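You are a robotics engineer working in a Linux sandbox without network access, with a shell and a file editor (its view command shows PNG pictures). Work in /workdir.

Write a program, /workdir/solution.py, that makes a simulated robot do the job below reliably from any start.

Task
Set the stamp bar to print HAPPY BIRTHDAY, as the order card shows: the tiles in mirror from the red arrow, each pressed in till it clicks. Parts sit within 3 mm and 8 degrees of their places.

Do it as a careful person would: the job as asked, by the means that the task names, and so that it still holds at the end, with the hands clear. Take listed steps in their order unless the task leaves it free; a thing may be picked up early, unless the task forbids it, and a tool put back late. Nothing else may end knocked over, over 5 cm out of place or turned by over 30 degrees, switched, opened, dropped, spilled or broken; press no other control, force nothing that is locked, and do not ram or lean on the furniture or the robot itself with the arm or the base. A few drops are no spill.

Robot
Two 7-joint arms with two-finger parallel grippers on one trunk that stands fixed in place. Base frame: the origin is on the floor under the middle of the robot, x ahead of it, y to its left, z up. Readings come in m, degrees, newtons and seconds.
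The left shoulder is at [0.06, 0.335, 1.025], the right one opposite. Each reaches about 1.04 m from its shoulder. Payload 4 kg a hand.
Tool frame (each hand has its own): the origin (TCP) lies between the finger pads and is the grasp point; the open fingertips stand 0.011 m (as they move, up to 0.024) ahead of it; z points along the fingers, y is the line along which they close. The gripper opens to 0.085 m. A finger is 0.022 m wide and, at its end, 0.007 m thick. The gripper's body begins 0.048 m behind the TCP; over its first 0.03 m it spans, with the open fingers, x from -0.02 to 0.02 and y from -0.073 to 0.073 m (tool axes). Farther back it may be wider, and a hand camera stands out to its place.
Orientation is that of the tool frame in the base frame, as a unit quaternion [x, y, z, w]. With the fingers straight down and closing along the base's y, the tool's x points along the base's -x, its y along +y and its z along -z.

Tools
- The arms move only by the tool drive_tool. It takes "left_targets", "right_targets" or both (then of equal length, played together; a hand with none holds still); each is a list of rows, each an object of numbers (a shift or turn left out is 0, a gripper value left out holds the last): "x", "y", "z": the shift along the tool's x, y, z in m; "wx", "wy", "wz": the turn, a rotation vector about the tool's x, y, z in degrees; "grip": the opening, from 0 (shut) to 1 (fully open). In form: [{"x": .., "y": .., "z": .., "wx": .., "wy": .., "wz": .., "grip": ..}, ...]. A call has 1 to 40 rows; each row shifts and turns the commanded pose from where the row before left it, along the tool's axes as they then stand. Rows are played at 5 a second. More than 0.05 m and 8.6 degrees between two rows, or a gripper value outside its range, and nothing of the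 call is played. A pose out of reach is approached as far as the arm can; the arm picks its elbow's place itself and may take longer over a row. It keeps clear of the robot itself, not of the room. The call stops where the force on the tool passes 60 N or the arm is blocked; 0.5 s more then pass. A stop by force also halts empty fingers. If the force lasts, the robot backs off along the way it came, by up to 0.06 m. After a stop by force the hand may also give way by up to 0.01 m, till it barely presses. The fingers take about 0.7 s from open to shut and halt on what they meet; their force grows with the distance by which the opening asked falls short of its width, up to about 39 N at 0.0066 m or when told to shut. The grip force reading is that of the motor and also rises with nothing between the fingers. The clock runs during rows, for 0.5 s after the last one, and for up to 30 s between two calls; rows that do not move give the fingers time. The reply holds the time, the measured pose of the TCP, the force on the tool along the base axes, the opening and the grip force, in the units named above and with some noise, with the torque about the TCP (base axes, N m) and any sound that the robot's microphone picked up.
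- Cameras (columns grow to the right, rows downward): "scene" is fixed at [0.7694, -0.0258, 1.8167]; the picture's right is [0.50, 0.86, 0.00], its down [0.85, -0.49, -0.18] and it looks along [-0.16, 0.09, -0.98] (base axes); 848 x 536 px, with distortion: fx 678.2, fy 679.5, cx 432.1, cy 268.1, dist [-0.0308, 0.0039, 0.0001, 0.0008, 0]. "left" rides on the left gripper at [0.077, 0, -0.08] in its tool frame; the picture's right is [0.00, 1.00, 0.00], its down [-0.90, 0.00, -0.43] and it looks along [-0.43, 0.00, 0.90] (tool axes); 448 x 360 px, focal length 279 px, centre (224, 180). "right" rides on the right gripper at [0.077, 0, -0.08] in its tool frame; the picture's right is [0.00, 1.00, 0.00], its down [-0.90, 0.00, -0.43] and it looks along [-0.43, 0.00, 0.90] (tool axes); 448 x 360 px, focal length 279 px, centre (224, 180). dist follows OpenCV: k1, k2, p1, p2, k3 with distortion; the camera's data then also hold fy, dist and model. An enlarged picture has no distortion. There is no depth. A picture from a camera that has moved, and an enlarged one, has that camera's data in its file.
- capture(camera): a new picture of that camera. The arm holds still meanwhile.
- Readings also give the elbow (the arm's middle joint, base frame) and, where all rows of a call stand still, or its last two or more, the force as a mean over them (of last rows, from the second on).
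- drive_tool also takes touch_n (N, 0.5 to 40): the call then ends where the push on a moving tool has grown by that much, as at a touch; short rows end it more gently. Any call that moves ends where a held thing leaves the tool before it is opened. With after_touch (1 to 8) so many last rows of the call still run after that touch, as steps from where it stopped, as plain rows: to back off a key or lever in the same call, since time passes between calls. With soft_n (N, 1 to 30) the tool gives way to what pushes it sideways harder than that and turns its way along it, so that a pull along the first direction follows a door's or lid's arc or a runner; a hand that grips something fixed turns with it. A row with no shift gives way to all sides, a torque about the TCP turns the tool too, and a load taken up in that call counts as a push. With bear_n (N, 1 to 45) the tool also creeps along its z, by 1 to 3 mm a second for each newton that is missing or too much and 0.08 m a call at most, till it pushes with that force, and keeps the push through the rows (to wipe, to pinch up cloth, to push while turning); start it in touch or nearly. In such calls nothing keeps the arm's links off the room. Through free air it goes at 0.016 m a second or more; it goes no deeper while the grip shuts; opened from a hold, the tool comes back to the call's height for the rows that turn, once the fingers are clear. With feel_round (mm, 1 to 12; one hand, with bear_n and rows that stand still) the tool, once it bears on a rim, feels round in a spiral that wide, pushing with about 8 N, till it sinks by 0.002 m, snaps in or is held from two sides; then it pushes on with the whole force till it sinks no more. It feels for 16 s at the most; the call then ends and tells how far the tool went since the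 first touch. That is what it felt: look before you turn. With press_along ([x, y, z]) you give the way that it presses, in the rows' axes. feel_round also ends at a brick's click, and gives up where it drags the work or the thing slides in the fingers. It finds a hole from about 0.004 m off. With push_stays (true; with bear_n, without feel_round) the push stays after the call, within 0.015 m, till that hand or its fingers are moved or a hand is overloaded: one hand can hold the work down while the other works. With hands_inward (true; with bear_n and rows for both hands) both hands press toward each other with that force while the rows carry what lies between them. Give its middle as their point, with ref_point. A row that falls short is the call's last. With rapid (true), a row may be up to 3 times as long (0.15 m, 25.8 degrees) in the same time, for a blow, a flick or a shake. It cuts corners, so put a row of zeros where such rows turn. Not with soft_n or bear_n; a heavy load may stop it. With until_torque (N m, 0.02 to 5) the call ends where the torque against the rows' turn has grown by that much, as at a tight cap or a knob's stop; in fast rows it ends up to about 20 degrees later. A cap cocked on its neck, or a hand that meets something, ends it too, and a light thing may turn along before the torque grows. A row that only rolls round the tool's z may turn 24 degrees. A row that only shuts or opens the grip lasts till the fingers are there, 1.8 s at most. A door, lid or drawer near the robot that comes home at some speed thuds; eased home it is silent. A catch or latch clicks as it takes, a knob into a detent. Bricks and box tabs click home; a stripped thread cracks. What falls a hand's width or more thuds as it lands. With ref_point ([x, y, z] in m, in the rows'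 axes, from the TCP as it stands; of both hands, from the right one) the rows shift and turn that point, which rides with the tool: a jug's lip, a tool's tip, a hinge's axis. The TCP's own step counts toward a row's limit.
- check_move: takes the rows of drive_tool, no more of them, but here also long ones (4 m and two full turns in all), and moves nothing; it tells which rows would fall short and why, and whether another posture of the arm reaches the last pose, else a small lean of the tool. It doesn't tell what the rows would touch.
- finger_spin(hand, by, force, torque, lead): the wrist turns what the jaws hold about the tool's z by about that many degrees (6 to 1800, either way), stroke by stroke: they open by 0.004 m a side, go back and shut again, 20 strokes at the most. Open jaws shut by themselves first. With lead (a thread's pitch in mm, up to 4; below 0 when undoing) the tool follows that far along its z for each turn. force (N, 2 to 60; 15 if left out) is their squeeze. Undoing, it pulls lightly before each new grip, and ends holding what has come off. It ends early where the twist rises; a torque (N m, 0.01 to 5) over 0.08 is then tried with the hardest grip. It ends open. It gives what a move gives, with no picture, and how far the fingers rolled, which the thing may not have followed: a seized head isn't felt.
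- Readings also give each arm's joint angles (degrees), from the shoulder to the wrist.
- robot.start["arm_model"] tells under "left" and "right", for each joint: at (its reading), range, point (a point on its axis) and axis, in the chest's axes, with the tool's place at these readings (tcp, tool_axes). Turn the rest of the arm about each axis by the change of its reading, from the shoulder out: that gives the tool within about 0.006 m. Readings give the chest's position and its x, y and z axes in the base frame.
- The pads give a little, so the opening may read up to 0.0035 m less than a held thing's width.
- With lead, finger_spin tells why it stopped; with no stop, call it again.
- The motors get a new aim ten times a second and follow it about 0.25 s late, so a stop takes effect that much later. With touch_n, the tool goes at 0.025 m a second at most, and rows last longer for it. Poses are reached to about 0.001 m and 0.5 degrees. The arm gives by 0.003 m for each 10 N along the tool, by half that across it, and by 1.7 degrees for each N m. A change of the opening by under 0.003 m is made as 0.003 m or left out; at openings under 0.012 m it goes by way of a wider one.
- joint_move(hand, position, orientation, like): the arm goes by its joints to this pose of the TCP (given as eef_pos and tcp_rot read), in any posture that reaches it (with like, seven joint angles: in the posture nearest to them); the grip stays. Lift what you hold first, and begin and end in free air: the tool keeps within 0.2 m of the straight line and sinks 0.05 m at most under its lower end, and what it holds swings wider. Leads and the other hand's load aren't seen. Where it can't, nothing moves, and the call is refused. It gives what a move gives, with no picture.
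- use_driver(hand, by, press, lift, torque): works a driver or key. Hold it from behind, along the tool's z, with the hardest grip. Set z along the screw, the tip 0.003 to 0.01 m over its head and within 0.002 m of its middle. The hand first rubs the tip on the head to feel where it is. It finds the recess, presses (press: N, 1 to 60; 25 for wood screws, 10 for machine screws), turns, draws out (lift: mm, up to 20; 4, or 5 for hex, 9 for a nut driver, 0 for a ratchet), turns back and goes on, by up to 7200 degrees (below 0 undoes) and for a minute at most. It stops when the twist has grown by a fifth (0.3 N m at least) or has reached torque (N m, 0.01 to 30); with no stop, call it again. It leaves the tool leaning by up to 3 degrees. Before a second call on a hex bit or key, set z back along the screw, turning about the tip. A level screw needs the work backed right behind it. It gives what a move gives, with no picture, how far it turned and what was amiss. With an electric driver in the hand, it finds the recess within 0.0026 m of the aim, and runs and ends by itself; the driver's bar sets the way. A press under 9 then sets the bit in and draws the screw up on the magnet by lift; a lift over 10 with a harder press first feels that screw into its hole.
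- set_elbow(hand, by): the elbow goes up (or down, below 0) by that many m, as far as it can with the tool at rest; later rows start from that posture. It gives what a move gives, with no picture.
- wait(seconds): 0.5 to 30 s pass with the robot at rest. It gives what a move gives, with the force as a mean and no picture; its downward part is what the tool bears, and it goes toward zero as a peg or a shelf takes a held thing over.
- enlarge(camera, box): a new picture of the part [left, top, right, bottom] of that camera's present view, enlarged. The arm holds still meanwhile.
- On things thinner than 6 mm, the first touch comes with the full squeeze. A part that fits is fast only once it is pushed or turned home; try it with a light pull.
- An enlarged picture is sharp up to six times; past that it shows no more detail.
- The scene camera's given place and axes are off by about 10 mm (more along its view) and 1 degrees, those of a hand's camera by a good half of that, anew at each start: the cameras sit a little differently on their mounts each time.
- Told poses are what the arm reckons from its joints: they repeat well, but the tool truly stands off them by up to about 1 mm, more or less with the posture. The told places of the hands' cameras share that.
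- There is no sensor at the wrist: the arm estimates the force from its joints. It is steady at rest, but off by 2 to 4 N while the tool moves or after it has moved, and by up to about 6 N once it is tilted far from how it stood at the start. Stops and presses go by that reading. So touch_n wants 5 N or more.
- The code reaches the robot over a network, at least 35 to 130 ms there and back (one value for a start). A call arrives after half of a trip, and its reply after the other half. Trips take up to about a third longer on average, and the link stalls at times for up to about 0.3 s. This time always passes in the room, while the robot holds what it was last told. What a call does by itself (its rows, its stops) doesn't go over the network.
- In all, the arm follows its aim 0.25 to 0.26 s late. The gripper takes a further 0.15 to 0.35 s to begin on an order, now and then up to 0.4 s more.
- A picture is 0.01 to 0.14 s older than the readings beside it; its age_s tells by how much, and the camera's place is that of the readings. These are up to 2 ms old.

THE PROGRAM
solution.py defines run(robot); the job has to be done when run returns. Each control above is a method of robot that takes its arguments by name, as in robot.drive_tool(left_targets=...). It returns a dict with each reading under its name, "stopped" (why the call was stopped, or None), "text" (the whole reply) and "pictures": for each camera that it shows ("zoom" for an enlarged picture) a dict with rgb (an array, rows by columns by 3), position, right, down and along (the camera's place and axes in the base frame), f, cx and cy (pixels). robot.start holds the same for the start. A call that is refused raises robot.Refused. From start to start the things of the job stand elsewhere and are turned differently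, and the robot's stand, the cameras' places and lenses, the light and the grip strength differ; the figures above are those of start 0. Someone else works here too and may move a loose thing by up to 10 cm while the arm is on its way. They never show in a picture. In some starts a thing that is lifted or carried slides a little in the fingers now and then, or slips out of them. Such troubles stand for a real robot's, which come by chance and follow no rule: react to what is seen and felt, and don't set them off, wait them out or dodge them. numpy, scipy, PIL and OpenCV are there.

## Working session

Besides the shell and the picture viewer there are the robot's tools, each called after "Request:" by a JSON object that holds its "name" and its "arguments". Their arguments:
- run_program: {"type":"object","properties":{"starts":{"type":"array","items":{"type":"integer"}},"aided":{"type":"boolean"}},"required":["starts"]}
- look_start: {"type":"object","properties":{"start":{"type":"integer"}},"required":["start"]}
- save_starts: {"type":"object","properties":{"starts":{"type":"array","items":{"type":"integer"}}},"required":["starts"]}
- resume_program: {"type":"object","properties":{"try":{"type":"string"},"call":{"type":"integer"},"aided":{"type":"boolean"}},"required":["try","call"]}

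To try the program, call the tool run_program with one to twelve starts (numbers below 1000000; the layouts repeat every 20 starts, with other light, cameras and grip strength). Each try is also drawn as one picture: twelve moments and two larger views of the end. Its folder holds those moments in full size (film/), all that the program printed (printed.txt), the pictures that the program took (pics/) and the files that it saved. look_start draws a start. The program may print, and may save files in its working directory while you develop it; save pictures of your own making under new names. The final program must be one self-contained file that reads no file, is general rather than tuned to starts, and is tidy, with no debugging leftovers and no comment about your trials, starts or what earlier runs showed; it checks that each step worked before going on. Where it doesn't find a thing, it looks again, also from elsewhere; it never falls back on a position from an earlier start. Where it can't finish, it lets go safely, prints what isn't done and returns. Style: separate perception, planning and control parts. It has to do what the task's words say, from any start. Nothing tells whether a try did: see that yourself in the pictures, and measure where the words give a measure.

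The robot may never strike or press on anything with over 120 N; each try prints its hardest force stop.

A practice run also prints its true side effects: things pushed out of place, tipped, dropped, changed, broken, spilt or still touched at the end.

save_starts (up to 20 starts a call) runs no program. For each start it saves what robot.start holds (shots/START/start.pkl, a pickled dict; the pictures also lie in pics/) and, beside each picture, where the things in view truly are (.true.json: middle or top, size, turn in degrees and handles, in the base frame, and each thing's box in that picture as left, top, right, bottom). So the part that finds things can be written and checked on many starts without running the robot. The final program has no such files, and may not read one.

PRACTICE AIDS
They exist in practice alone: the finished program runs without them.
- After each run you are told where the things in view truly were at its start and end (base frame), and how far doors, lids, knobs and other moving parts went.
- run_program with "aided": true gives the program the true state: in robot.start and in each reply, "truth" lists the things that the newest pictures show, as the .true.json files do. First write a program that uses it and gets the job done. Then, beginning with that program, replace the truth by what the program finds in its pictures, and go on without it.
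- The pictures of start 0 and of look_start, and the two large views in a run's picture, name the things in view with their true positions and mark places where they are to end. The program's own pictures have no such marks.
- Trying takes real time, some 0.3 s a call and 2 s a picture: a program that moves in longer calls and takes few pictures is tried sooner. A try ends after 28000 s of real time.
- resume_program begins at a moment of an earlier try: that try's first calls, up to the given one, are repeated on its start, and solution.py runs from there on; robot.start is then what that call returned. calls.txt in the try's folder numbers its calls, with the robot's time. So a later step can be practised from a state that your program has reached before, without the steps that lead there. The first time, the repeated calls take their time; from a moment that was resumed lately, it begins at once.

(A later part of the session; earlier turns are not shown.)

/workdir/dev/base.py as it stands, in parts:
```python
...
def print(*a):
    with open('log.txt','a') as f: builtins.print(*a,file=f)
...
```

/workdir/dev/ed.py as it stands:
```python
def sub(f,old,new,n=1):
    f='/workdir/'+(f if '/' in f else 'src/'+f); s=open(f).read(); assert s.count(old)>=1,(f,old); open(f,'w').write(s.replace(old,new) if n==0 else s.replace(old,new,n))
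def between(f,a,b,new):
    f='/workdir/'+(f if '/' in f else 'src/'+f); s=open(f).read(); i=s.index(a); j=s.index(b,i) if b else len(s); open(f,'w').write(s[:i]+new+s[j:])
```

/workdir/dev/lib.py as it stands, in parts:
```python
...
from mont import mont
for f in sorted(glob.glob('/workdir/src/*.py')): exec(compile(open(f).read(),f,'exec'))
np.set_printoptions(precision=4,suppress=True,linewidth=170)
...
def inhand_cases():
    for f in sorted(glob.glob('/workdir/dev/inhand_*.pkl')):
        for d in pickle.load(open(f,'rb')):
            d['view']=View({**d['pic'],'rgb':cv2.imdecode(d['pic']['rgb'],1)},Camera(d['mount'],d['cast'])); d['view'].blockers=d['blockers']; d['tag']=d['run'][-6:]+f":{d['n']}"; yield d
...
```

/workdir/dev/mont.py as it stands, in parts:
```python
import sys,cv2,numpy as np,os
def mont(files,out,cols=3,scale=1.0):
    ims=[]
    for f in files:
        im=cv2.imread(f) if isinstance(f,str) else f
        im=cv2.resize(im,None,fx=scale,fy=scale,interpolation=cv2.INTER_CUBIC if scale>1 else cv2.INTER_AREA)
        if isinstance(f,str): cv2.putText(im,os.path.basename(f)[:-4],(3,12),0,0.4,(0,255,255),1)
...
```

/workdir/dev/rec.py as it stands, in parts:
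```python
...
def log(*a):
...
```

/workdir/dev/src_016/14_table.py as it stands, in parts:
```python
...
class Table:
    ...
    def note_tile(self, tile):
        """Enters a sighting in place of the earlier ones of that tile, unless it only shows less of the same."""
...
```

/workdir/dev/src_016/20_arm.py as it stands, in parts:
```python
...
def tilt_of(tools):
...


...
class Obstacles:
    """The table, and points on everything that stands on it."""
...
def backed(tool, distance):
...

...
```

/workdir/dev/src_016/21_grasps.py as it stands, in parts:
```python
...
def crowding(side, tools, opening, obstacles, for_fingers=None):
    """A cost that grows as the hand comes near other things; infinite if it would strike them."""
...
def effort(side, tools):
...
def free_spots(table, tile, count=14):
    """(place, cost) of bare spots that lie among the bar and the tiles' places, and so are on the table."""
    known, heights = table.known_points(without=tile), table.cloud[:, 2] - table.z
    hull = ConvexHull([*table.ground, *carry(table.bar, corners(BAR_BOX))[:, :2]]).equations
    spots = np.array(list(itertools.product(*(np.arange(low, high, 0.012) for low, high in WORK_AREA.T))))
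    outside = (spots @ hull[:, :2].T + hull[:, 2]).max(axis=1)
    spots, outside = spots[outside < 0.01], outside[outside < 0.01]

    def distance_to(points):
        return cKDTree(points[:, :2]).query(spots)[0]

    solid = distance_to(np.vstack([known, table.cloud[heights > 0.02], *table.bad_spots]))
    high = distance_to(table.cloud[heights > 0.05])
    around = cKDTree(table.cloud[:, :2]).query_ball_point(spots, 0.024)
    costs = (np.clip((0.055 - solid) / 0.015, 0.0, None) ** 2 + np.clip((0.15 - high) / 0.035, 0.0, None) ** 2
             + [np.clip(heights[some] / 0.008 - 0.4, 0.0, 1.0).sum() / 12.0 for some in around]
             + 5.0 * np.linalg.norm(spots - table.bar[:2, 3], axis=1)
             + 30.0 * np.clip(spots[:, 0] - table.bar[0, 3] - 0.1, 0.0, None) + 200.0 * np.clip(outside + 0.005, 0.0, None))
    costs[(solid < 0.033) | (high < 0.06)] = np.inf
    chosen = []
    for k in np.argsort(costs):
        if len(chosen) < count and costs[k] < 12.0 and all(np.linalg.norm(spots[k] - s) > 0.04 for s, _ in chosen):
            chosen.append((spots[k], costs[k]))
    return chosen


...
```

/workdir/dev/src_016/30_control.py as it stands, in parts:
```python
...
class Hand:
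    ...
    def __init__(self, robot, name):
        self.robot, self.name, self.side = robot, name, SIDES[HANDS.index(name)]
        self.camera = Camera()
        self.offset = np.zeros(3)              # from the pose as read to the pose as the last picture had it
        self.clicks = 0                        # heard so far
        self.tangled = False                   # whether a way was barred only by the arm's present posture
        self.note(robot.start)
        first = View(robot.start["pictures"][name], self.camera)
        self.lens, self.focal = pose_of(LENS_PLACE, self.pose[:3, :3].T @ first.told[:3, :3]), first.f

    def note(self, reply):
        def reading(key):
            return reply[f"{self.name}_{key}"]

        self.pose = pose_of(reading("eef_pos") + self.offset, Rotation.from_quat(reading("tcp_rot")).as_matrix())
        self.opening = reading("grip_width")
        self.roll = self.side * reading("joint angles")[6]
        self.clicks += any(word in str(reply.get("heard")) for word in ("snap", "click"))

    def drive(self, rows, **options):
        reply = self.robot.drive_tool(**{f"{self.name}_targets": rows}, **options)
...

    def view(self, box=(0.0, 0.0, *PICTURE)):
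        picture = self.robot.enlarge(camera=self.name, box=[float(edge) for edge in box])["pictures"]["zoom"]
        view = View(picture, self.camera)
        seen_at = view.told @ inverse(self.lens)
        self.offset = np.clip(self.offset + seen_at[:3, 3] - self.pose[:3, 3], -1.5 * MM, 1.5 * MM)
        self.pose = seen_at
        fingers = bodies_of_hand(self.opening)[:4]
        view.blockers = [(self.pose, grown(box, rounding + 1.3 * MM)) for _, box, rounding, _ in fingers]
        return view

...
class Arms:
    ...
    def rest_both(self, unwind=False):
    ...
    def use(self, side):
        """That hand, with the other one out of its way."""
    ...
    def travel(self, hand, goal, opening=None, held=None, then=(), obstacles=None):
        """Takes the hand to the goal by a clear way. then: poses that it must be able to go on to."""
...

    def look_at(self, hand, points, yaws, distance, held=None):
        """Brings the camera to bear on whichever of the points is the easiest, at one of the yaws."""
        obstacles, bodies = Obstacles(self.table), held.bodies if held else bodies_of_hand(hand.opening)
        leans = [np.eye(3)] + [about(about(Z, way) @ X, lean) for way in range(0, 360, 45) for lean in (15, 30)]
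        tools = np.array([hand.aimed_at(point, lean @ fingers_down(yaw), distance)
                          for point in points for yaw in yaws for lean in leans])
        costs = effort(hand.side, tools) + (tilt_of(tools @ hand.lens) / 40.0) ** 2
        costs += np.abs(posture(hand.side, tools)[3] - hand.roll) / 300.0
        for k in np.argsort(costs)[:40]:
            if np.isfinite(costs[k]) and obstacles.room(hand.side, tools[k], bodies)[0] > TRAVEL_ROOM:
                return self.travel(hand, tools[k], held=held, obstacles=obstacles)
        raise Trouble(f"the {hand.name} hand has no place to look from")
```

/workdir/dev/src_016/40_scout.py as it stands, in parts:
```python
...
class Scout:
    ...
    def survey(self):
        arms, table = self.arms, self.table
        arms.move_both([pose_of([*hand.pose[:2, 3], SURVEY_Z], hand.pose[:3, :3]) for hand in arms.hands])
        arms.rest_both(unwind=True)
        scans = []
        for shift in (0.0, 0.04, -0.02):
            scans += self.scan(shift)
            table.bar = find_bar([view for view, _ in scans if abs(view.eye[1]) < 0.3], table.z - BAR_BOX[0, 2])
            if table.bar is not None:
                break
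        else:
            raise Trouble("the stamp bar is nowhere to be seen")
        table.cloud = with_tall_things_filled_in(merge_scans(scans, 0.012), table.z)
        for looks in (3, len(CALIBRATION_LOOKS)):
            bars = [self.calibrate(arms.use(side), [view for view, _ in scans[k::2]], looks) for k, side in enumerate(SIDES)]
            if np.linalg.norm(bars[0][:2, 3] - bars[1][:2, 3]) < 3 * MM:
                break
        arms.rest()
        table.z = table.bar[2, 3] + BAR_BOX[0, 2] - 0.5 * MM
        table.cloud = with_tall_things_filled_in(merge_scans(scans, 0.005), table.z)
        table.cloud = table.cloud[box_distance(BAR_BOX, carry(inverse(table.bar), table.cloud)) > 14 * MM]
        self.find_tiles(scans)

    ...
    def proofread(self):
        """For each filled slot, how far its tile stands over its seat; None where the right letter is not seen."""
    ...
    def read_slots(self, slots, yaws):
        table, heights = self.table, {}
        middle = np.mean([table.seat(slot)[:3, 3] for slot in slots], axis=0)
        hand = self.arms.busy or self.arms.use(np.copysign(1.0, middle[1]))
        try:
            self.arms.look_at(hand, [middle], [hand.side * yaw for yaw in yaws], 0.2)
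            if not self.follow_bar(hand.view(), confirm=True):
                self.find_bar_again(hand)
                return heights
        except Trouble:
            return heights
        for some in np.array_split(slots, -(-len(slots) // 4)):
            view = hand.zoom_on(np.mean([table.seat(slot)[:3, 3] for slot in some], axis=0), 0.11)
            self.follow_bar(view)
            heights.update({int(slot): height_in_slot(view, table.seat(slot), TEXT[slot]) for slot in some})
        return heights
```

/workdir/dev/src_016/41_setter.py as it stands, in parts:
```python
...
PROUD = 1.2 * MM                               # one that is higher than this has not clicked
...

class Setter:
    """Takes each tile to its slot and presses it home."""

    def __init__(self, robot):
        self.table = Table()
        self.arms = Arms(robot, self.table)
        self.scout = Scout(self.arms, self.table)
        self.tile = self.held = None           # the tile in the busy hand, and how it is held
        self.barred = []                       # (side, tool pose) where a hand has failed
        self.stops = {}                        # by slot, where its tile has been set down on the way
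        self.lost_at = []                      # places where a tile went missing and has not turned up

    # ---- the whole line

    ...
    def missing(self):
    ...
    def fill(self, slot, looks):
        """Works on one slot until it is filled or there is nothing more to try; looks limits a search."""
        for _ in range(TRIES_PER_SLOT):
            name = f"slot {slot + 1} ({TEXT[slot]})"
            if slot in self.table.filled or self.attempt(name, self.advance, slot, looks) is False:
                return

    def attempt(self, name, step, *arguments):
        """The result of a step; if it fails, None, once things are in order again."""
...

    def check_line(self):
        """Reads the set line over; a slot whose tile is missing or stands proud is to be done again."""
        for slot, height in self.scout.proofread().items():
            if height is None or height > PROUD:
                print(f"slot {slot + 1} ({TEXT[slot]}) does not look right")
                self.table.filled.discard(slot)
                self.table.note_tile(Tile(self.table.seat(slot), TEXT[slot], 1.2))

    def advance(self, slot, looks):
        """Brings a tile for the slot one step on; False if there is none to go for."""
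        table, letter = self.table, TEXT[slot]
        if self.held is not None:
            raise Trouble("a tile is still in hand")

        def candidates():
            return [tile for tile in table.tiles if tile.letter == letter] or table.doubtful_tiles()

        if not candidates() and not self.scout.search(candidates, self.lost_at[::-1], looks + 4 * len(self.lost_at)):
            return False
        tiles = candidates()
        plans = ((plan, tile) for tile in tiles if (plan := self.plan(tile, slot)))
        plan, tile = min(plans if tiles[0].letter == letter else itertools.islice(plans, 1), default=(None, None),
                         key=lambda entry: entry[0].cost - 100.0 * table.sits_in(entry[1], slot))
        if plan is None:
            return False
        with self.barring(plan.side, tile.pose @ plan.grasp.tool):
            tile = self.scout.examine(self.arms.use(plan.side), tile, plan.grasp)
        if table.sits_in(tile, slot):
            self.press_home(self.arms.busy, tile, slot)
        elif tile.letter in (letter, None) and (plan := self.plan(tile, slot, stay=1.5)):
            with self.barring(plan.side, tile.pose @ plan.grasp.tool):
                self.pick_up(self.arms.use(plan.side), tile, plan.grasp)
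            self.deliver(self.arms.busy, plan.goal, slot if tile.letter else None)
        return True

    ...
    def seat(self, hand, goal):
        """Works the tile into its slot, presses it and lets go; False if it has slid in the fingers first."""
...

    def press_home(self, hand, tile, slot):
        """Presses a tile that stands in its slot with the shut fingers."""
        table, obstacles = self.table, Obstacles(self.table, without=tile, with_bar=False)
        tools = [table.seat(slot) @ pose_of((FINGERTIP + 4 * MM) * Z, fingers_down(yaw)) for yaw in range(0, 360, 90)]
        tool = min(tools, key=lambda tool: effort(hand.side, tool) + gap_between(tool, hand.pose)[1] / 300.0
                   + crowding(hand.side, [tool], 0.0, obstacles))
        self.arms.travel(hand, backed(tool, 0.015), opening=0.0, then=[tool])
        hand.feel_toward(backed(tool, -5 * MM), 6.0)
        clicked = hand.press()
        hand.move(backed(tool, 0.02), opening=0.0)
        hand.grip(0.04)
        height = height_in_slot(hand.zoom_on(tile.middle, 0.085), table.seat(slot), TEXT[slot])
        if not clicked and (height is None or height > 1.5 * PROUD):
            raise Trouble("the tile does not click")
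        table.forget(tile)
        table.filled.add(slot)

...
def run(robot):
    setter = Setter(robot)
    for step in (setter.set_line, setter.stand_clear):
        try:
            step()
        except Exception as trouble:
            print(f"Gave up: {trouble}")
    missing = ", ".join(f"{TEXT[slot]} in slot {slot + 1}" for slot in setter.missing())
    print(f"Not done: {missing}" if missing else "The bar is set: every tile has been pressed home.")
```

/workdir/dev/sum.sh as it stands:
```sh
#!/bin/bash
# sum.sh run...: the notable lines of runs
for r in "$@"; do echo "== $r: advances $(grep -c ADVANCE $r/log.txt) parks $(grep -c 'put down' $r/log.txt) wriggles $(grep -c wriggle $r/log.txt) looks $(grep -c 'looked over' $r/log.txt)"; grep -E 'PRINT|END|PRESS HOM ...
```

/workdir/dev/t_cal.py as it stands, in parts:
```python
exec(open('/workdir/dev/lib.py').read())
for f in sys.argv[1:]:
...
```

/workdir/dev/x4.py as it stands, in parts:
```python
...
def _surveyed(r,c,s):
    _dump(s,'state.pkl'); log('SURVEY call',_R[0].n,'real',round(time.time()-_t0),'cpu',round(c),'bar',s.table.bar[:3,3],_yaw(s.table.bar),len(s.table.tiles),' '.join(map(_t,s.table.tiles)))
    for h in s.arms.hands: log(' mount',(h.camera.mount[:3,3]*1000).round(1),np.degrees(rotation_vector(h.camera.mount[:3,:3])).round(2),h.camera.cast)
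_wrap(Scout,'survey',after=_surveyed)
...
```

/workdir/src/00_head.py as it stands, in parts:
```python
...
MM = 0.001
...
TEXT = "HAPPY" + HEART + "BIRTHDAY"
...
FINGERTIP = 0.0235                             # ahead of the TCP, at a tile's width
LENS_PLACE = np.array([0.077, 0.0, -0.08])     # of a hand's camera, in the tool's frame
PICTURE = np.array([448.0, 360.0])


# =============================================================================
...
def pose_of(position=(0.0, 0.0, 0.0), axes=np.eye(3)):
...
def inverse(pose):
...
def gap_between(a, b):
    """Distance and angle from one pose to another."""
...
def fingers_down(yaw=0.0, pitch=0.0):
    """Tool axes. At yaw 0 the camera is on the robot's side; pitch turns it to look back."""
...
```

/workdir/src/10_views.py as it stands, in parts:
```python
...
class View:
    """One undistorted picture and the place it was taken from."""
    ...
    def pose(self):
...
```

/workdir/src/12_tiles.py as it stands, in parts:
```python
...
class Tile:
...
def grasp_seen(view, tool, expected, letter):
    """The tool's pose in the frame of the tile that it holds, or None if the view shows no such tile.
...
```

```bash
cd /workdir && cat > dev/e.py <<'E'
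exec(open('/workdir/dev/ed.py').read())
f='30_control.py'
sub(f,'''        self.clicks = 0                        # heard so far
''','''        self.clicks = self.pops = 0            # heard so far: a tile going home, and one coming loose again
''')
sub(f,'''        self.lens, self.focal = pose_of(LENS_PLACE, self.pose[:3, :3].T @ first.told[:3, :3]), first.f
''','''        self.lens, self.focal = inverse(self.pose) @ first.told, first.f
''')
sub(f,'''for word in ("snap", "click"))
''','''for word in ("snap", "click"))
        self.pops += "pop" in str(reply.get("heard"))
''')
sub(f,'''    def view(self, box=(0.0, 0.0, *PICTURE)):
        picture = self.robot.enlarge(camera=self.name, box=[float(edge) for edge in box])["pictures"]["zoom"]
        view = View(picture, self.camera)
''','''    def picture(self, box=WHOLE):
        reply = self.robot.enlarge(camera=self.name, box=[float(edge) for edge in box])
        return View(reply["pictures"]["zoom"], self.camera)

    def place_lens(self):
        """Measures the camera's told place on the hand again. After half a turn the readings' bias cancels."""
        self.lens[:3, 3] = (self.lens + inverse(self.pose) @ self.picture().told)[:3, 3] / 2.0

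    def view(self, box=WHOLE):
        """A picture that knows what the fingers hide. It also steadies the hand's pose."""
        view = self.picture(box)
''')
sub('00_head.py','''PICTURE = np.array([448.0, 360.0])
''','''PICTURE = np.array([448.0, 360.0])
WHOLE = (0.0, 0.0, *PICTURE)
''')
sub(f,'''    def look_at(self, hand, points, yaws, distance, held=None):
        """Brings the camera to bear on whichever of the points is the easiest, at one of the yaws."""
''','''    def look_at(self, hand, points, yaws, distance, held=None, slant=0.0):
        """Brings the camera to bear on the easiest of the points, at one of the yaws and slanting at least so much."""
''')
sub(f,'''        costs = effort(hand.side, tools) + (tilt_of(tools @ hand.lens) / 40.0) ** 2
''','''        slants = tilt_of(tools @ hand.lens)
        costs = effort(hand.side, tools) + (slants / 40.0) ** 2 + np.clip(slant - slants, 0.0, None) / 3.0
''')
sub(f,'at one of the yaws and slanting at least so much.','at one of the yaws; if it can, at such a slant.')
f='40_scout.py'
sub(f,'''        arms.rest_both(unwind=True)
        scans = []
''','''        arms.rest_both(unwind=True)
        for hand in arms.hands:
            hand.place_lens()
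        scans = []
''')
sub(f,'''[hand.side * yaw for yaw in yaws], 0.2)
''','''[hand.side * yaw for yaw in yaws], 0.2, slant=50.0)
''')
f='21_grasps.py'
sub(f,'''             + [np.clip(heights[some] / 0.008 - 0.4, 0.0, 1.0).sum() / 12.0 for some in around]
''','''             + [np.clip(heights[some] / 0.008 - 0.4, 0.0, 1.0).sum() / 12.0 + min(len(some) / 15.0, 2.0) for some in around]
''')
f='41_setter.py'
between(f,'    def check_line(self):','    def advance(','''    def check_line(self):
        """Reads the set line over. A tile that stands proud is pressed again; all are, if one was heard to come loose."""
        pops = sum(hand.pops for hand in self.arms.hands)
        loosened, self.pops_seen_to = pops > self.pops_seen_to, pops
        for slot, height in sorted(self.scout.proofread().items()):
            if loosened or height is None or height > PROUD:
                tile = Tile(self.table.seat(slot), TEXT[slot], 1.2)
                self.table.filled.discard(slot)
                self.table.note_tile(tile)
                if height is not None:
                    self.attempt(f"pressing {name_of(slot)} again", self.press_home, tile, slot)

''')
sub(f,'''            name = f"slot {slot + 1} ({TEXT[slot]})"
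            if slot in self.table.filled or self.attempt(name, self.advance, slot, looks) is False:
''','''            if slot in self.table.filled or self.attempt(name_of(slot), self.advance, slot, looks) is False:
''')
sub(f,'''class Setter:
''','''def name_of(slot):
    return f"slot {slot + 1} ({TEXT[slot]})"


class Setter:
''')
sub(f,'''    missing = ", ".join(f"{TEXT[slot]} in slot {slot + 1}" for slot in setter.missing())
''','''    missing = ", ".join(map(name_of, setter.missing()))
''')
sub(f,'''and has not turned up
''','''and has not turned up
        self.pops_seen_to = 0
''')
sub(f,'self.press_home(self.arms.busy, tile, slot)','self.press_home(tile, slot)')
between(f,'    def press_home(self, hand, tile, slot):','        self.arms.travel(hand, backed(tool, 0.015)','''    def press_home(self, tile, slot):
        """Presses a tile that stands in its slot with the shut fingers."""
        table, obstacles = self.table, Obstacles(self.table, without=tile, with_bar=False)

        def cost(hand, tool):
            return (effort(hand.side, tool) + gap_between(tool, hand.pose)[1] / 300.0 + 3.0 * (hand is not self.arms.busy)
                    + crowding(hand.side, [tool], 0.0, obstacles))

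        tools = [table.seat(slot) @ pose_of((FINGERTIP + 4 * MM) * Z, fingers_down(yaw)) for yaw in range(0, 360, 90)]
        hand, tool = min(itertools.product(self.arms.hands, tools), key=lambda choice: cost(*choice))
        self.arms.use(hand.side)
''')
sub('dev/x4.py',"log(' mount',","log(' lens',((h.lens[:3,3]-LENS_PLACE)*1000).round(1),'mount',")
E
python dev/e.py && python dev/build.py dev/rec.py dev/x4.py && grep -n "def grasp_seen" -A32 src/12_tiles.py && ls dev/*.py dev/*.pkl
```

```text
2649 lines
518:def grasp_seen(view, tool, expected, letter):
519-    """The tool's pose in the frame of the tile that it holds, or None if the view shows no such tile.
520-
521-    One view tells little of distance, so the tile is taken to sit as expected unless it has clearly slid.
522-    """
523-    def fitted(shift_x, shift_z, turn, play, twist):
524-        pivot = pose_of(0.8 * FINGERTIP * Z)
525-        slide = pivot @ pose_of([shift_x * MM, 0.0, shift_z * MM], about(Y, turn)) @ inverse(pivot)
526-        slack = np.abs(expected[:3, :3]) @ [[play, 0.002], [0.2 * MM, twist], [play, 0.002]]
527-        pose, found = fit_pose([view], tile_model(letter), tool @ slide @ inverse(expected), (3.0, 2.0, 1.2, 0.8, 0.8),
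528-                               slack=slack.T.ravel())
529-        share, count = support(found, pose, [OUTLINE, CREASE, DARK_INSIDE])
530-        return inverse(pose) @ tool, share * (count > 40 and pink_share([view], pose) > 0.7)
531-
532-    view.blockers = []
533-    seen, share = fitted(0, 0, 0, 0.25 * MM, 0.008)
534-    if share < 0.68 or gap_between(inverse(seen), inverse(expected))[0] > 1.2 * MM:
535-        slides = [(0, 0, 0), (0, 4, 0), (0, -4, 0), (3, 2, 0), (-3, -2, 0), (0, 8, 0),
536-                  *itertools.product((0,), (0, 4), (12, -12, 25, -25, 40, -40))]
537-        other, rival = max((fitted(*slide, 1.5 * MM, 0.1) for slide in slides), key=lambda entry: entry[1])
538-        seen, share = (other, rival) if rival > share + 0.06 else (seen, share)
539-    return seen if share > 0.5 else None
540-
541-
542-def pink_spots(view, table_z):
543-    """Places on the table that look pink in a wide view and are worth a closer look."""
544-    colour = cv2.GaussianBlur(view.colour, (0, 0), 1.0)
545-    pink = view.pinkness(colour)
546-    red, blue = view.tints(colour)
547-    cloth = cv2.morphologyEx(((pink > 0.2) & (blue > 0.2)).astype(np.uint8), cv2.MORPH_OPEN, np.ones((9, 9)))
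548-    wood = ((blue < -0.12) & (red > 0.05) & (pink < 0.0) & (colour[..., 1] > 50)).astype(np.uint8)
549-    other = cv2.dilate(cloth | cv2.morphologyEx(wood, cv2.MORPH_OPEN, np.ones((2, 2))), np.ones((9, 9)))
550-    grey = np.log(colour[..., 1] + 20.0)
dev/base.py
dev/build.py
dev/collect.py
dev/e.py
dev/ed.py
dev/harvest.py
dev/inhand_010_start0.pkl
dev/inhand_010_start1.pkl
dev/inhand_010_start3.pkl
dev/inhand_010_start6.pkl
dev/letters.pkl
dev/lib.py
dev/mk_side.py
dev/mont.py
dev/rec.py
dev/restore.py
dev/setup0.py
dev/show_side.py
dev/showcloud.py
dev/side.pkl
dev/side_res.pkl
dev/t.py
dev/t2.py
dev/t_cal.py
dev/t_cloud.py
dev/t_glyph.py
dev/t_side.py
dev/t_tiles.py
dev/x1.py
dev/x2.py
dev/x3.py
dev/x4.py
dev/x5.py
```

```bash
cd /workdir && cat > dev/t.py <<'E'
import sys
src=sys.argv[1]
exec(open('/workdir/dev/lib.py').read().replace('/workdir/src/',f'/workdir/{src}/'))
n=ok=0; t=time.time(); bad=[]
for i,d in enumerate(inhand_cases()):
    if i==0: print(d.keys())
    r=grasp_seen(d['view'],d['tool'],d['expected'],d['letter']); n+=1; ok+=r is not None
    if r is None: bad.append(d['tag'])
print(src,n,ok,bad,round(time.time()-t))
E
python dev/t.py src & python dev/t.py dev/src_016; wait
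```

```text
dict_keys(['run', 'n', 'pic', 'mount', 'cast', 'blockers', 'tool', 'expected', 'letter', 'result', 'view', 'tag'])
dev/src_016 109 108 ['start3:232'] 7
dict_keys(['run', 'n', 'pic', 'mount', 'cast', 'blockers', 'tool', 'expected', 'letter', 'result', 'view', 'tag'])
src 109 108 ['start3:232'] 7
```

Request:
{"name": "run_program", "arguments": {"starts": [15,17,22,23,27,28], "aided": true}}

```text
start 15: the program ran to its end; ended at 822 s after 563 calls; force stops 0; side effects: none; picture: runs/017_start15/film.png
truly, at the start (base frame, m): stamp bar middle [0.509, 0.079, 0.769], turned -88.0 degrees; stamp tile middle [0.358, 0.157, 0.771], turned -83.0 degrees; stamp tile middle [0.592, 0.432, 0.771], turned 1.0 degrees; stamp tile middle [0.414, -0.341, 0.771], turned -132.0 degrees; stamp tile middle [0.462, -0.342, 0.771], turned -97.0 degrees; stamp tile middle [0.356, -0.082, 0.771], turned 25.0 degrees; stamp tile middle [0.353, -0.33, 0.771], turned 83.0 degrees; stamp tile middle [0.417, 0.202, 0.773], turned -15.0 degrees; stamp tile middle [0.445, 0.5, 0.771], turned 155.0 degrees; stamp tile middle [0.379, 0.005, 0.773], turned -48.0 degrees; stamp tile middle [0.568, -0.045, 0.771], turned -6.0 degrees; stamp tile middle [0.36, 0.232, 0.773], turned -68.0 degrees; stamp tile middle [0.684, 0.181, 0.771], turned 19.0 degrees; stamp tile middle [0.498, 0.52, 0.771], turned 178.0 degrees; stamp tile middle [0.522, -0.32, 0.771], turned 31.0 degrees; order card middle [0.407, 0.074, 0.761], turned -88.0 degrees
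truly, at the end (base frame, m): stamp bar middle [0.508, 0.082, 0.769], turned -88.0 degrees; stamp tile middle [0.513, -0.059, 0.783], turned -88.0 degrees; stamp tile middle [0.505, 0.201, 0.783], turned -88.0 degrees; stamp tile middle [0.511, -0.015, 0.783], turned -89.0 degrees; stamp tile middle [0.511, 0.006, 0.783], turned -88.0 degrees; stamp tile middle [0.51, 0.028, 0.783], turned -88.0 degrees; stamp tile middle [0.509, 0.049, 0.783], turned -89.0 degrees; stamp tile middle [0.509, 0.071, 0.783], turned -88.0 degrees; stamp tile middle [0.508, 0.093, 0.783], turned 92.0 degrees; stamp tile middle [0.508, 0.114, 0.783], turned -89.0 degrees; stamp tile middle [0.507, 0.136, 0.783], turned -88.0 degrees; stamp tile middle [0.506, 0.157, 0.783], turned -88.0 degrees; stamp tile middle [0.506, 0.179, 0.783], turned -88.0 degrees; stamp tile middle [0.512, -0.037, 0.783], turned -88.0 degrees; stamp tile middle [0.504, 0.222, 0.783], turned -88.0 degrees; stamp tile middle [0.45, 0.365, 0.777], turned -90.0 degrees
truly, parts that move: spray bottle trigger turns from 0 (shut) to 20 (open) degrees: -0 at the start, -0 to -0 on the way, -0 at the end
The bar is set: every tile has been pressed home.

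start 17: the program ran to its end; ended at 669 s after 485 calls; force stops 0; side effects: none; picture: runs/017_start17/film.png
truly, at the start (base frame, m): stamp bar middle [0.51, -0.023, 0.769], turned -90.0 degrees; stamp tile middle [0.411, 0.404, 0.771], turned -58.0 degrees; stamp tile middle [0.456, 0.053, 0.773], turned -134.0 degrees; stamp tile middle [0.614, -0.29, 0.771], turned -37.0 degrees; stamp tile middle [0.359, -0.209, 0.771], turned 20.0 degrees; stamp tile middle [0.377, -0.14, 0.773], turned -2.0 degrees; stamp tile middle [0.361, -0.351, 0.773], turned -86.0 degrees; stamp tile middle [0.359, 0.037, 0.77], turned -2.0 degrees; stamp tile middle [0.45, 0.113, 0.773], turned 156.0 degrees; stamp tile middle [0.452, -0.151, 0.772], turned -37.0 degrees; stamp tile middle [0.497, -0.446, 0.771], turned -59.0 degrees; stamp tile middle [0.428, -0.014, 0.773], turned -158.0 degrees; stamp tile middle [0.352, 0.413, 0.771], turned -25.0 degrees; stamp tile middle [0.621, 0.378, 0.771], turned 94.0 degrees; stamp tile middle [0.564, -0.163, 0.771], turned -174.0 degrees; spray bottle trigger middle [0.678, -0.358, 0.985], turned to -0.0 degrees (shut 0.0, open 20.0)
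truly, at the end (base frame, m): stamp bar middle [0.51, -0.022, 0.769], turned -89.0 degrees; stamp tile middle [0.512, -0.163, 0.783], turned -89.0 degrees; stamp tile middle [0.512, -0.141, 0.783], turned -89.0 degrees; stamp tile middle [0.511, -0.098, 0.783], turned -89.0 degrees; stamp tile middle [0.512, -0.119, 0.783], turned -89.0 degrees; stamp tile middle [0.511, -0.076, 0.783], turned -89.0 degrees; stamp tile middle [0.511, -0.055, 0.783], turned -89.0 degrees; stamp tile middle [0.51, -0.033, 0.783], turned -89.0 degrees; stamp tile middle [0.51, -0.011, 0.783], turned 91.0 degrees; stamp tile middle [0.51, 0.01, 0.783], turned -89.0 degrees; stamp tile middle [0.509, 0.032, 0.783], turned -89.0 degrees; stamp tile middle [0.509, 0.053, 0.783], turned -89.0 degrees; stamp tile middle [0.509, 0.075, 0.783], turned -89.0 degrees; stamp tile middle [0.508, 0.097, 0.783], turned -89.0 degrees; stamp tile middle [0.508, 0.118, 0.783], turned -89.0 degrees; stamp tile middle [0.461, -0.379, 0.777], turned -86.0 degrees
truly, parts that move: spray bottle trigger turns from 0 (shut) to 20 (open) degrees: -0 at the start, -0 to -0 on the way, -0 at the end
The bar is set: every tile has been pressed home.

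start 22: the program ran to its end; ended at 662 s after 481 calls; force stops 0; side effects: none; picture: runs/017_start22/film.png
truly, at the start (base frame, m): stamp bar middle [0.55, 0.03, 0.769], turned -90.0 degrees; stamp tile middle [0.431, 0.095, 0.773], turned -117.0 degrees; stamp tile middle [0.517, 0.429, 0.771], turned 62.0 degrees; stamp tile middle [0.406, -0.142, 0.773], turned -139.0 degrees; stamp tile middle [0.47, -0.391, 0.771], turned 143.0 degrees; stamp tile middle [0.574, -0.372, 0.771], turned 64.0 degrees; stamp tile middle [0.617, -0.094, 0.771], turned -166.0 degrees; stamp tile middle [0.403, 0.285, 0.771], turned 6.0 degrees; stamp tile middle [0.499, 0.121, 0.771], turned -4.0 degrees; stamp tile middle [0.384, 0.041, 0.771], turned -84.0 degrees; stamp tile middle [0.467, -0.098, 0.773], turned -132.0 degrees; stamp tile middle [0.419, 0.425, 0.771], turned 148.0 degrees; stamp tile middle [0.603, 0.349, 0.771], turned 149.0 degrees; stamp tile middle [0.449, 0.141, 0.773], turned 38.0 degrees; stamp tile middle [0.631, -0.2, 0.771], turned 61.0 degrees; stamp tile middle [0.442, 0.263, 0.777], turned -90.0 degrees
truly, at the end (base frame, m): stamp bar middle [0.548, 0.031, 0.769], turned -90.0 degrees; stamp tile middle [0.548, 0.106, 0.783], turned -90.0 degrees; stamp tile middle [0.549, 0.149, 0.783], turned -90.0 degrees; stamp tile middle [0.548, -0.067, 0.783], turned -90.0 degrees; stamp tile middle [0.548, -0.045, 0.783], turned -90.0 degrees; stamp tile middle [0.549, 0.171, 0.783], turned -90.0 degrees; stamp tile middle [0.548, -0.002, 0.783], turned -90.0 degrees; stamp tile middle [0.548, 0.02, 0.783], turned -90.0 degrees; stamp tile middle [0.548, 0.041, 0.783], turned 90.0 degrees; stamp tile middle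 [0.548, 0.063, 0.783], turned -90.0 degrees; stamp tile middle [0.548, 0.085, 0.783], turned -90.0 degrees; stamp tile middle [0.548, -0.11, 0.783], turned 90.0 degrees; stamp tile middle [0.548, 0.128, 0.783], turned -90.0 degrees; stamp tile middle [0.548, -0.088, 0.783], turned -90.0 degrees; stamp tile middle [0.548, -0.023, 0.783], turned -90.0 degrees; stamp tile middle [0.5, 0.315, 0.777], turned -90.0 degrees
truly, parts that move: spray bottle trigger turns from 0 (shut) to 20 (open) degrees: -0 at the start, -0 to -0 on the way, -0 at the end
The bar is set: every tile has been pressed home.

start 23: the program ran to its end; ended at 877 s after 604 calls; force stops 0; side effects: none; picture: runs/017_start23/film.png
truly, at the start (base frame, m): stamp bar middle [0.574, 0.063, 0.771], turned -64.0 degrees; stamp tile middle [0.666, 0.26, 0.77], turned 77.0 degrees; stamp tile middle [0.483, 0.462, 0.771], turned 0.0 degrees; stamp tile middle [0.834, -0.16, 0.771], turned 36.0 degrees; stamp tile middle [0.65, -0.316, 0.771], turned -160.0 degrees; stamp tile middle [0.486, -0.19, 0.77], turned -31.0 degrees; stamp tile middle [0.53, -0.311, 0.771], turned 104.0 degrees; stamp tile middle [0.632, 0.526, 0.771], turned -164.0 degrees; stamp tile middle [0.74, 0.484, 0.771], turned -92.0 degrees; stamp tile middle [0.711, -0.058, 0.771], turned 132.0 degrees; stamp tile middle [0.589, -0.321, 0.771], turned -58.0 degrees; stamp tile middle [0.49, 0.322, 0.771], turned 132.0 degrees; stamp tile middle [0.805, 0.444, 0.771], turned 75.0 degrees; stamp tile middle [0.704, 0.228, 0.771], turned 12.0 degrees; stamp tile middle [0.489, -0.159, 0.771], turned 147.0 degrees; stamp tile middle [0.6, -0.257, 0.777], turned -90.0 degrees
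truly, at the end (base frame, m): stamp bar middle [0.578, 0.06, 0.771], turned -63.0 degrees; stamp tile middle [0.544, 0.127, 0.785], turned 117.0 degrees; stamp tile middle [0.632, -0.046, 0.785], turned -63.0 degrees; stamp tile middle [0.613, -0.007, 0.785], turned -63.0 degrees; stamp tile middle [0.622, -0.026, 0.785], turned -63.0 degrees; stamp tile middle [0.514, 0.185, 0.785], turned -63.0 degrees; stamp tile middle [0.593, 0.031, 0.785], turned -63.0 degrees; stamp tile middle [0.583, 0.05, 0.785], turned -63.0 degrees; stamp tile middle [0.573, 0.07, 0.785], turned 117.0 degrees; stamp tile middle [0.563, 0.089, 0.785], turned -63.0 degrees; stamp tile middle [0.553, 0.108, 0.785], turned -63.0 degrees; stamp tile middle [0.642, -0.065, 0.785], turned 117.0 degrees; stamp tile middle [0.534, 0.147, 0.785], turned -62.0 degrees; stamp tile middle [0.524, 0.166, 0.785], turned -63.0 degrees; stamp tile middle [0.603, 0.012, 0.785], turned -63.0 degrees; stamp tile middle [0.542, 0.313, 0.777], turned -90.0 degrees
truly, parts that move: spray bottle trigger turns from 0 (shut) to 20 (open) degrees: -0 at the start, -0 to -0 on the way, -0 at the end
slot 4 (P): the tile is not where it was
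The bar is set: every tile has been pressed home.

start 27: the program ran to its end; ended at 888 s after 571 calls; force stops 0; side effects: none; picture: runs/017_start27/film.png
truly, at the start (base frame, m): stamp bar middle [0.464, -0.036, 0.769], turned -87.0 degrees; stamp tile middle [0.511, 0.204, 0.771], turned 66.0 degrees; stamp tile middle [0.579, 0.091, 0.771], turned -139.0 degrees; stamp tile middle [0.574, -0.288, 0.771], turned -83.0 degrees; stamp tile middle [0.368, -0.089, 0.773], turned -48.0 degrees; stamp tile middle [0.488, -0.424, 0.771], turned 151.0 degrees; stamp tile middle [0.383, -0.182, 0.773], turned 95.0 degrees; stamp tile middle [0.354, 0.086, 0.773], turned -134.0 degrees; stamp tile middle [0.349, -0.027, 0.773], turned 157.0 degrees; stamp tile middle [0.37, -0.424, 0.771], turned 109.0 degrees; stamp tile middle [0.286, -0.332, 0.771], turned -120.0 degrees; stamp tile middle [0.312, 0.415, 0.771], turned 75.0 degrees; stamp tile middle [0.504, 0.273, 0.771], turned 147.0 degrees; stamp tile middle [0.425, 0.165, 0.77], turned 90.0 degrees; stamp tile middle [0.301, -0.43, 0.771], turned 171.0 degrees; spray bottle trigger middle [0.628, -0.358, 0.985], turned to -0.0 degrees (shut 0.0, open 20.0)
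truly, at the end (base frame, m): stamp bar middle [0.465, -0.037, 0.769], turned -86.0 degrees; stamp tile middle [0.46, 0.039, 0.783], turned -86.0 degrees; stamp tile middle [0.473, -0.155, 0.783], turned -86.0 degrees; stamp tile middle [0.47, -0.112, 0.783], turned -87.0 degrees; stamp tile middle [0.471, -0.134, 0.783], turned -86.0 degrees; stamp tile middle [0.468, -0.09, 0.783], turned -87.0 degrees; stamp tile middle [0.467, -0.069, 0.783], turned -87.0 degrees; stamp tile middle [0.466, -0.047, 0.783], turned -86.0 degrees; stamp tile middle [0.464, -0.026, 0.783], turned 94.0 degrees; stamp tile middle [0.463, -0.004, 0.783], turned -86.0 degrees; stamp tile middle [0.462, 0.017, 0.783], turned -86.0 degrees; stamp tile middle [0.474, -0.177, 0.783], turned 94.0 degrees; stamp tile middle [0.459, 0.06, 0.783], turned -86.0 degrees; stamp tile middle [0.457, 0.082, 0.783], turned -86.0 degrees; stamp tile middle [0.456, 0.104, 0.783], turned -86.0 degrees; stamp tile middle [0.4, -0.357, 0.777], turned -90.0 degrees
truly, parts that move: spray bottle trigger turns from 0 (shut) to 20 (open) degrees: -0 at the start, -0 to -0 on the way, -0 at the end; turntable plate turns from 0 (shut) to 360 (open) degrees: -0 at the start, -0 to -0 on the way, -0 at the end
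The bar is set: every tile has been pressed home.

start 28: the program ran to its end; ended at 1273 s after 785 calls; force stops 0; side effects: none; picture: runs/017_start28/film.png
truly, at the start (base frame, m): stamp bar middle [0.46, -0.078, 0.769], turned -97.0 degrees; stamp tile middle [0.556, 0.29, 0.771], turned 115.0 degrees; stamp tile middle [0.526, 0.183, 0.771], turned 155.0 degrees; stamp tile middle [0.3, -0.038, 0.771], turned -136.0 degrees; stamp tile middle [0.318, -0.107, 0.773], turned -157.0 degrees; stamp tile middle [0.453, -0.482, 0.771], turned -40.0 degrees; stamp tile middle [0.29, -0.286, 0.771], turned 46.0 degrees; stamp tile middle [0.37, -0.022, 0.773], turned 36.0 degrees; stamp tile middle [0.31, 0.02, 0.772], turned -108.0 degrees; stamp tile middle [0.364, -0.475, 0.771], turned 85.0 degrees; stamp tile middle [0.29, -0.188, 0.771], turned 86.0 degrees; stamp tile middle [0.35, 0.384, 0.771], turned 5.0 degrees; stamp tile middle [0.536, 0.074, 0.771], turned -36.0 degrees; stamp tile middle [0.444, 0.361, 0.771], turned 123.0 degrees; stamp tile middle [0.514, -0.472, 0.771], turned -2.0 degrees; spray bottle trigger middle [0.628, -0.408, 0.985], turned to -0.0 degrees (shut 0.0, open 20.0)
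truly, at the end (base frame, m): stamp bar middle [0.459, -0.073, 0.769], turned -97.0 degrees; stamp tile middle [0.443, -0.212, 0.783], turned 83.0 degrees; stamp tile middle [0.474, 0.045, 0.783], turned -97.0 degrees; stamp tile middle [0.45, -0.148, 0.783], turned -97.0 degrees; stamp tile middle [0.448, -0.169, 0.783], turned -97.0 degrees; stamp tile middle [0.453, -0.126, 0.783], turned -97.0 degrees; stamp tile middle [0.456, -0.105, 0.783], turned -97.0 degrees; stamp tile middle [0.458, -0.083, 0.783], turned -97.0 degrees; stamp tile middle [0.461, -0.062, 0.783], turned -97.0 degrees; stamp tile middle [0.463, -0.04, 0.783], turned -97.0 degrees; stamp tile middle [0.466, -0.019, 0.783], turned -97.0 degrees; stamp tile middle [0.468, 0.002, 0.783], turned -97.0 degrees; stamp tile middle [0.471, 0.024, 0.783], turned -97.0 degrees; stamp tile middle [0.445, -0.191, 0.783], turned -97.0 degrees; stamp tile middle [0.476, 0.067, 0.783], turned -97.0 degrees; spray bottle trigger middle [0.628, -0.408, 0.985], turned to -0.0 degrees (shut 0.0, open 20.0)
truly, parts that move: spray bottle trigger turns from 0 (shut) to 20 (open) degrees: -0 at the start, -0 to -0 on the way, -0 at the end; turntable plate turns from 0 (shut) to 360 (open) degrees: -0 at the start, -0 to -0 on the way, -0 at the end
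slot 1 (H): the tile has left the fingers
slot 2 (A): the tile is not where it was
slot 10 (T): the tile has left the fingers
The bar is set: every tile has been pressed home.
```

```bash
cd /workdir; bash dev/sum.sh runs/017_*; grep -h -E 'PROOF|lens|calibrated' runs/017_*/log.txt | cut -c1-200; ls runs/017_start28
```

```text
== runs/017_start15: advances 19 parks 3 wriggles 14 looks 0
[544]  PRESS HOME
[552]  plan D:1.16[0.684 0.178 0.776]y19t1 side -1 cost 48.9 PARK [0.368 0.   ] ROUGH tilt 36/36 cpu 17.3
[574]  plan D:1.17[0.684 0.182 0.77 ]y19t0 side -1 cost 50.1 PARK [0.368 0.   ] ROUGH tilt 42/42 cpu 19.3
[798]  PRESS HOME
[822] END real 1250 cpu 245
== runs/017_start17: advances 15 parks 1 wriggles 14 looks 0
[669] END real 1037 cpu 178
== runs/017_start22: advances 15 parks 1 wriggles 14 looks 0
[662] END real 1007 cpu 157
== runs/017_start23: advances 20 parks 4 wriggles 14 looks 1
[351] PRINT slot 4 (P): the tile is not where it was call 231
[460]  PRESS HOME
[689]  plan D:1.15[0.802 0.443 0.775]y75t1 side 1 cost 50.9 PARK [0.656 0.084] ROUGH tilt 36/36 cpu 6.0
[708]  plan D:1.11[0.805 0.444 0.771]y75t0 side 1 cost 52.3 PARK [0.656 0.084] ROUGH tilt 42/42 cpu 5.8
[877] END real 1333 cpu 247
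== runs/017_start27: advances 17 parks 3 wriggles 14 looks 0
[327]   bar 183 NOT SEEN
[327]  FIND BAR AGAIN
[888] END real 1359 cpu 290
== runs/017_start28: advances 25 parks 8 wriggles 16 looks 3
[389]   # 206  ['stopped in row 9 (left hand): the held thing left the tool; the commanded pose is now the measured one']
[390] PRINT slot 1 (H): the tile has left the fingers call 207
[481] PRINT slot 2 (A): the tile is not where it was call 251
[767]   # 476  ['stopped in row 8 (left hand): the held thing left the tool; the commanded pose is now the measured one']
[768] PRINT slot 10 (T): the tile has left the fingers call 477
[825]  plan None:0.97[0.453 0.123 0.771]y49t89 side -1 cost 42.3 PARK [ 0.308 -0.108] ROUGH tilt 12/12 cpu 2.5
[833]  plan None:0.95[0.453 0.122 0.769]y109t90 side -1 cost 42.3 PARK [ 0.308 -0.108] ROUGH tilt 12/12 cpu 2.8
[850]  plan None:0.95[ 0.317 -0.105  0.772]y-158t90 side -1 cost 44.8 PARK [ 0.368 -0.024] ROUGH tilt 0/0 cpu 0.7
[859]  plan None:0.92[ 0.315 -0.108  0.771]y-170t89 side -1 cost 44.8 PARK [ 0.368 -0.024] ROUGH tilt 0/0 cpu 1.0
[1273] END real 1968 cpu 524
[93]  calibrated left [0.5088 0.0796 0.7795] [-0.02  0.14]
[128]  calibrated right [0.509  0.0801 0.7786] [ 0.01 -0.09]
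[224]  lens [0.1 0.  0.3] mount [-4.   3.8  2.6] [-0.34  0.12  0.71] [-0.0373  0.0491]
[224]  lens [-3.3 -0.1  6.1] mount [ -3.9   1.1 -19.6] [0.41 0.11 0.51] [ 0.047 -0.073]
[818] PROOF 561 {0: -0.4, 1: -0.3, 2: -0.2, 3: -0.2, 4: -0.4, 5: -0.4, 6: -0.1, 7: -0.2, 8: -0.1, 9: -0.3, 10: -0.2, 11: -0.1, 12: -0.2, 13: -0.3}
[99]  calibrated left [ 0.5093 -0.023   0.7796] [-0.02  0.07]
[125]  calibrated right [ 0.5097 -0.0233  0.7794] [ 0.02 -0.24]
[230]  lens [-0.2  0.1  0.3] mount [ 0.1  0.6 -4.8] [0.08 0.38 0.24] [-0.0058  0.0426]
[230]  lens [ 0.   0.1 -0.9] mount [-1.3 -6.9  1.9] [ 0.11  0.52 -0.22] [ 0.0168 -0.0625]
[666] PROOF 483 {0: -0.2, 1: -0.2, 2: -0.1, 3: -0.1, 4: -0.1, 5: -0.2, 6: -0.0, 7: -0.1, 8: -0.1, 9: -0.1, 10: -0.1, 11: -0.2, 12: -0.2, 13: -0.2}
[100]  calibrated left [0.5506 0.031  0.7801] [-0.01  0.39]
[124]  calibrated right [0.55   0.0295 0.7795] [ 0.   -0.16]
[216]  lens [0.  0.1 0.4] mount [ 2.8 -0.9 12.5] [-0.17  0.06  0.18] [-0.0094  0.1145]
[216]  lens [-0.2 -0.2 -0.9] mount [-0.5 -0.   8.8] [ 0.11 -0.29  0.53] [ 0.0153 -0.0392]
[657] PROOF 479 {0: -0.5, 1: -0.3, 2: -0.3, 3: -0.2, 4: -0.4, 5: -0.4, 6: -0.1, 7: -0.1, 8: -0.1, 9: -0.4, 10: -0.3, 11: -0.1, 12: -0.3, 13: -0.3}
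[100]  calibrated left [0.5741 0.0632 0.7806] [-0.05  0.09]
[123]  calibrated right [0.5745 0.0623 0.7813] [ 0.05 -0.1 ]
[250]  lens [-0.  -0.   0.3] mount [-1.2 -2.4 -1.5] [-0.2   0.22  0.09] [-0.0078  0.0168]
[250]  lens [ 0.2 -0.1 -0.5] mount [ 3.2  4.1 10.3] [-0.59 -0.17  0.08] [ 0.0215 -0.0818]
[874] PROOF 602 {0: -0.0, 1: -0.1, 2: -0.1, 3: -0.0, 4: -0.1, 5: -0.2, 6: 0.1, 7: 0.0, 8: 0.0, 9: -0.0, 10: -0.2, 11: -0.0, 12: -0.2, 13: -0.1}
[107]  calibrated left [ 0.4641 -0.036   0.779 ] [-0.03  0.12]
[134]  calibrated right [ 0.4646 -0.0368  0.7786] [ 0.03 -0.06]
[300]  lens [0.  0.1 0.4] mount [-1.  -0.   9.1] [-0.44  0.8   0.08] [-0.048   0.0415]
[300]  lens [-0.   0.  -1.1] mount [ 2.3  1.8 -7.6] [ 0.32 -0.65 -0.21] [-0.0087  0.0081]
[884] PROOF 569 {0: -0.4, 1: -0.3, 2: -0.2, 3: -0.1, 4: -0.3, 5: -0.3, 6: -0.1, 7: -0.1, 8: -0.2, 9: -0.3, 10: -0.2, 11: -0.1, 12: -0.2, 13: -0.2}
[97]  calibrated left [ 0.4606 -0.0774  0.7792] [0.02 0.16]
[123]  calibrated right [ 0.4592 -0.0789  0.7787] [0.02 0.01]
[371]  lens [-1.8 -0.2  3.7] mount [ -2.1   4.6 -17.1] [ 0.15 -0.2  -0.09] [-0.0366  0.0758]
[371]  lens [-0.1 -0.2 -0.7] mount [-0.8  3.9  0.5] [-0.23 -0.11  0.36] [ 0.     -0.0458]
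[1269] PROOF 783 {0: -0.2, 1: -0.2, 2: -0.2, 3: -0.3, 4: -0.4, 5: -0.4, 6: -0.1, 7: -0.2, 8: -0.1, 9: -0.2, 10: -0.3, 11: -0.1, 12: -0.3, 13: -0.3}
calls.txt
film
film.png
log.txt
pics
printed.txt
rec0.pkl
rec1.pkl
rec2.pkl
rec3.pkl
rec4.pkl
rec5.pkl
solution.py
state.pkl
state207.pkl
state251.pkl
state477.pkl
```

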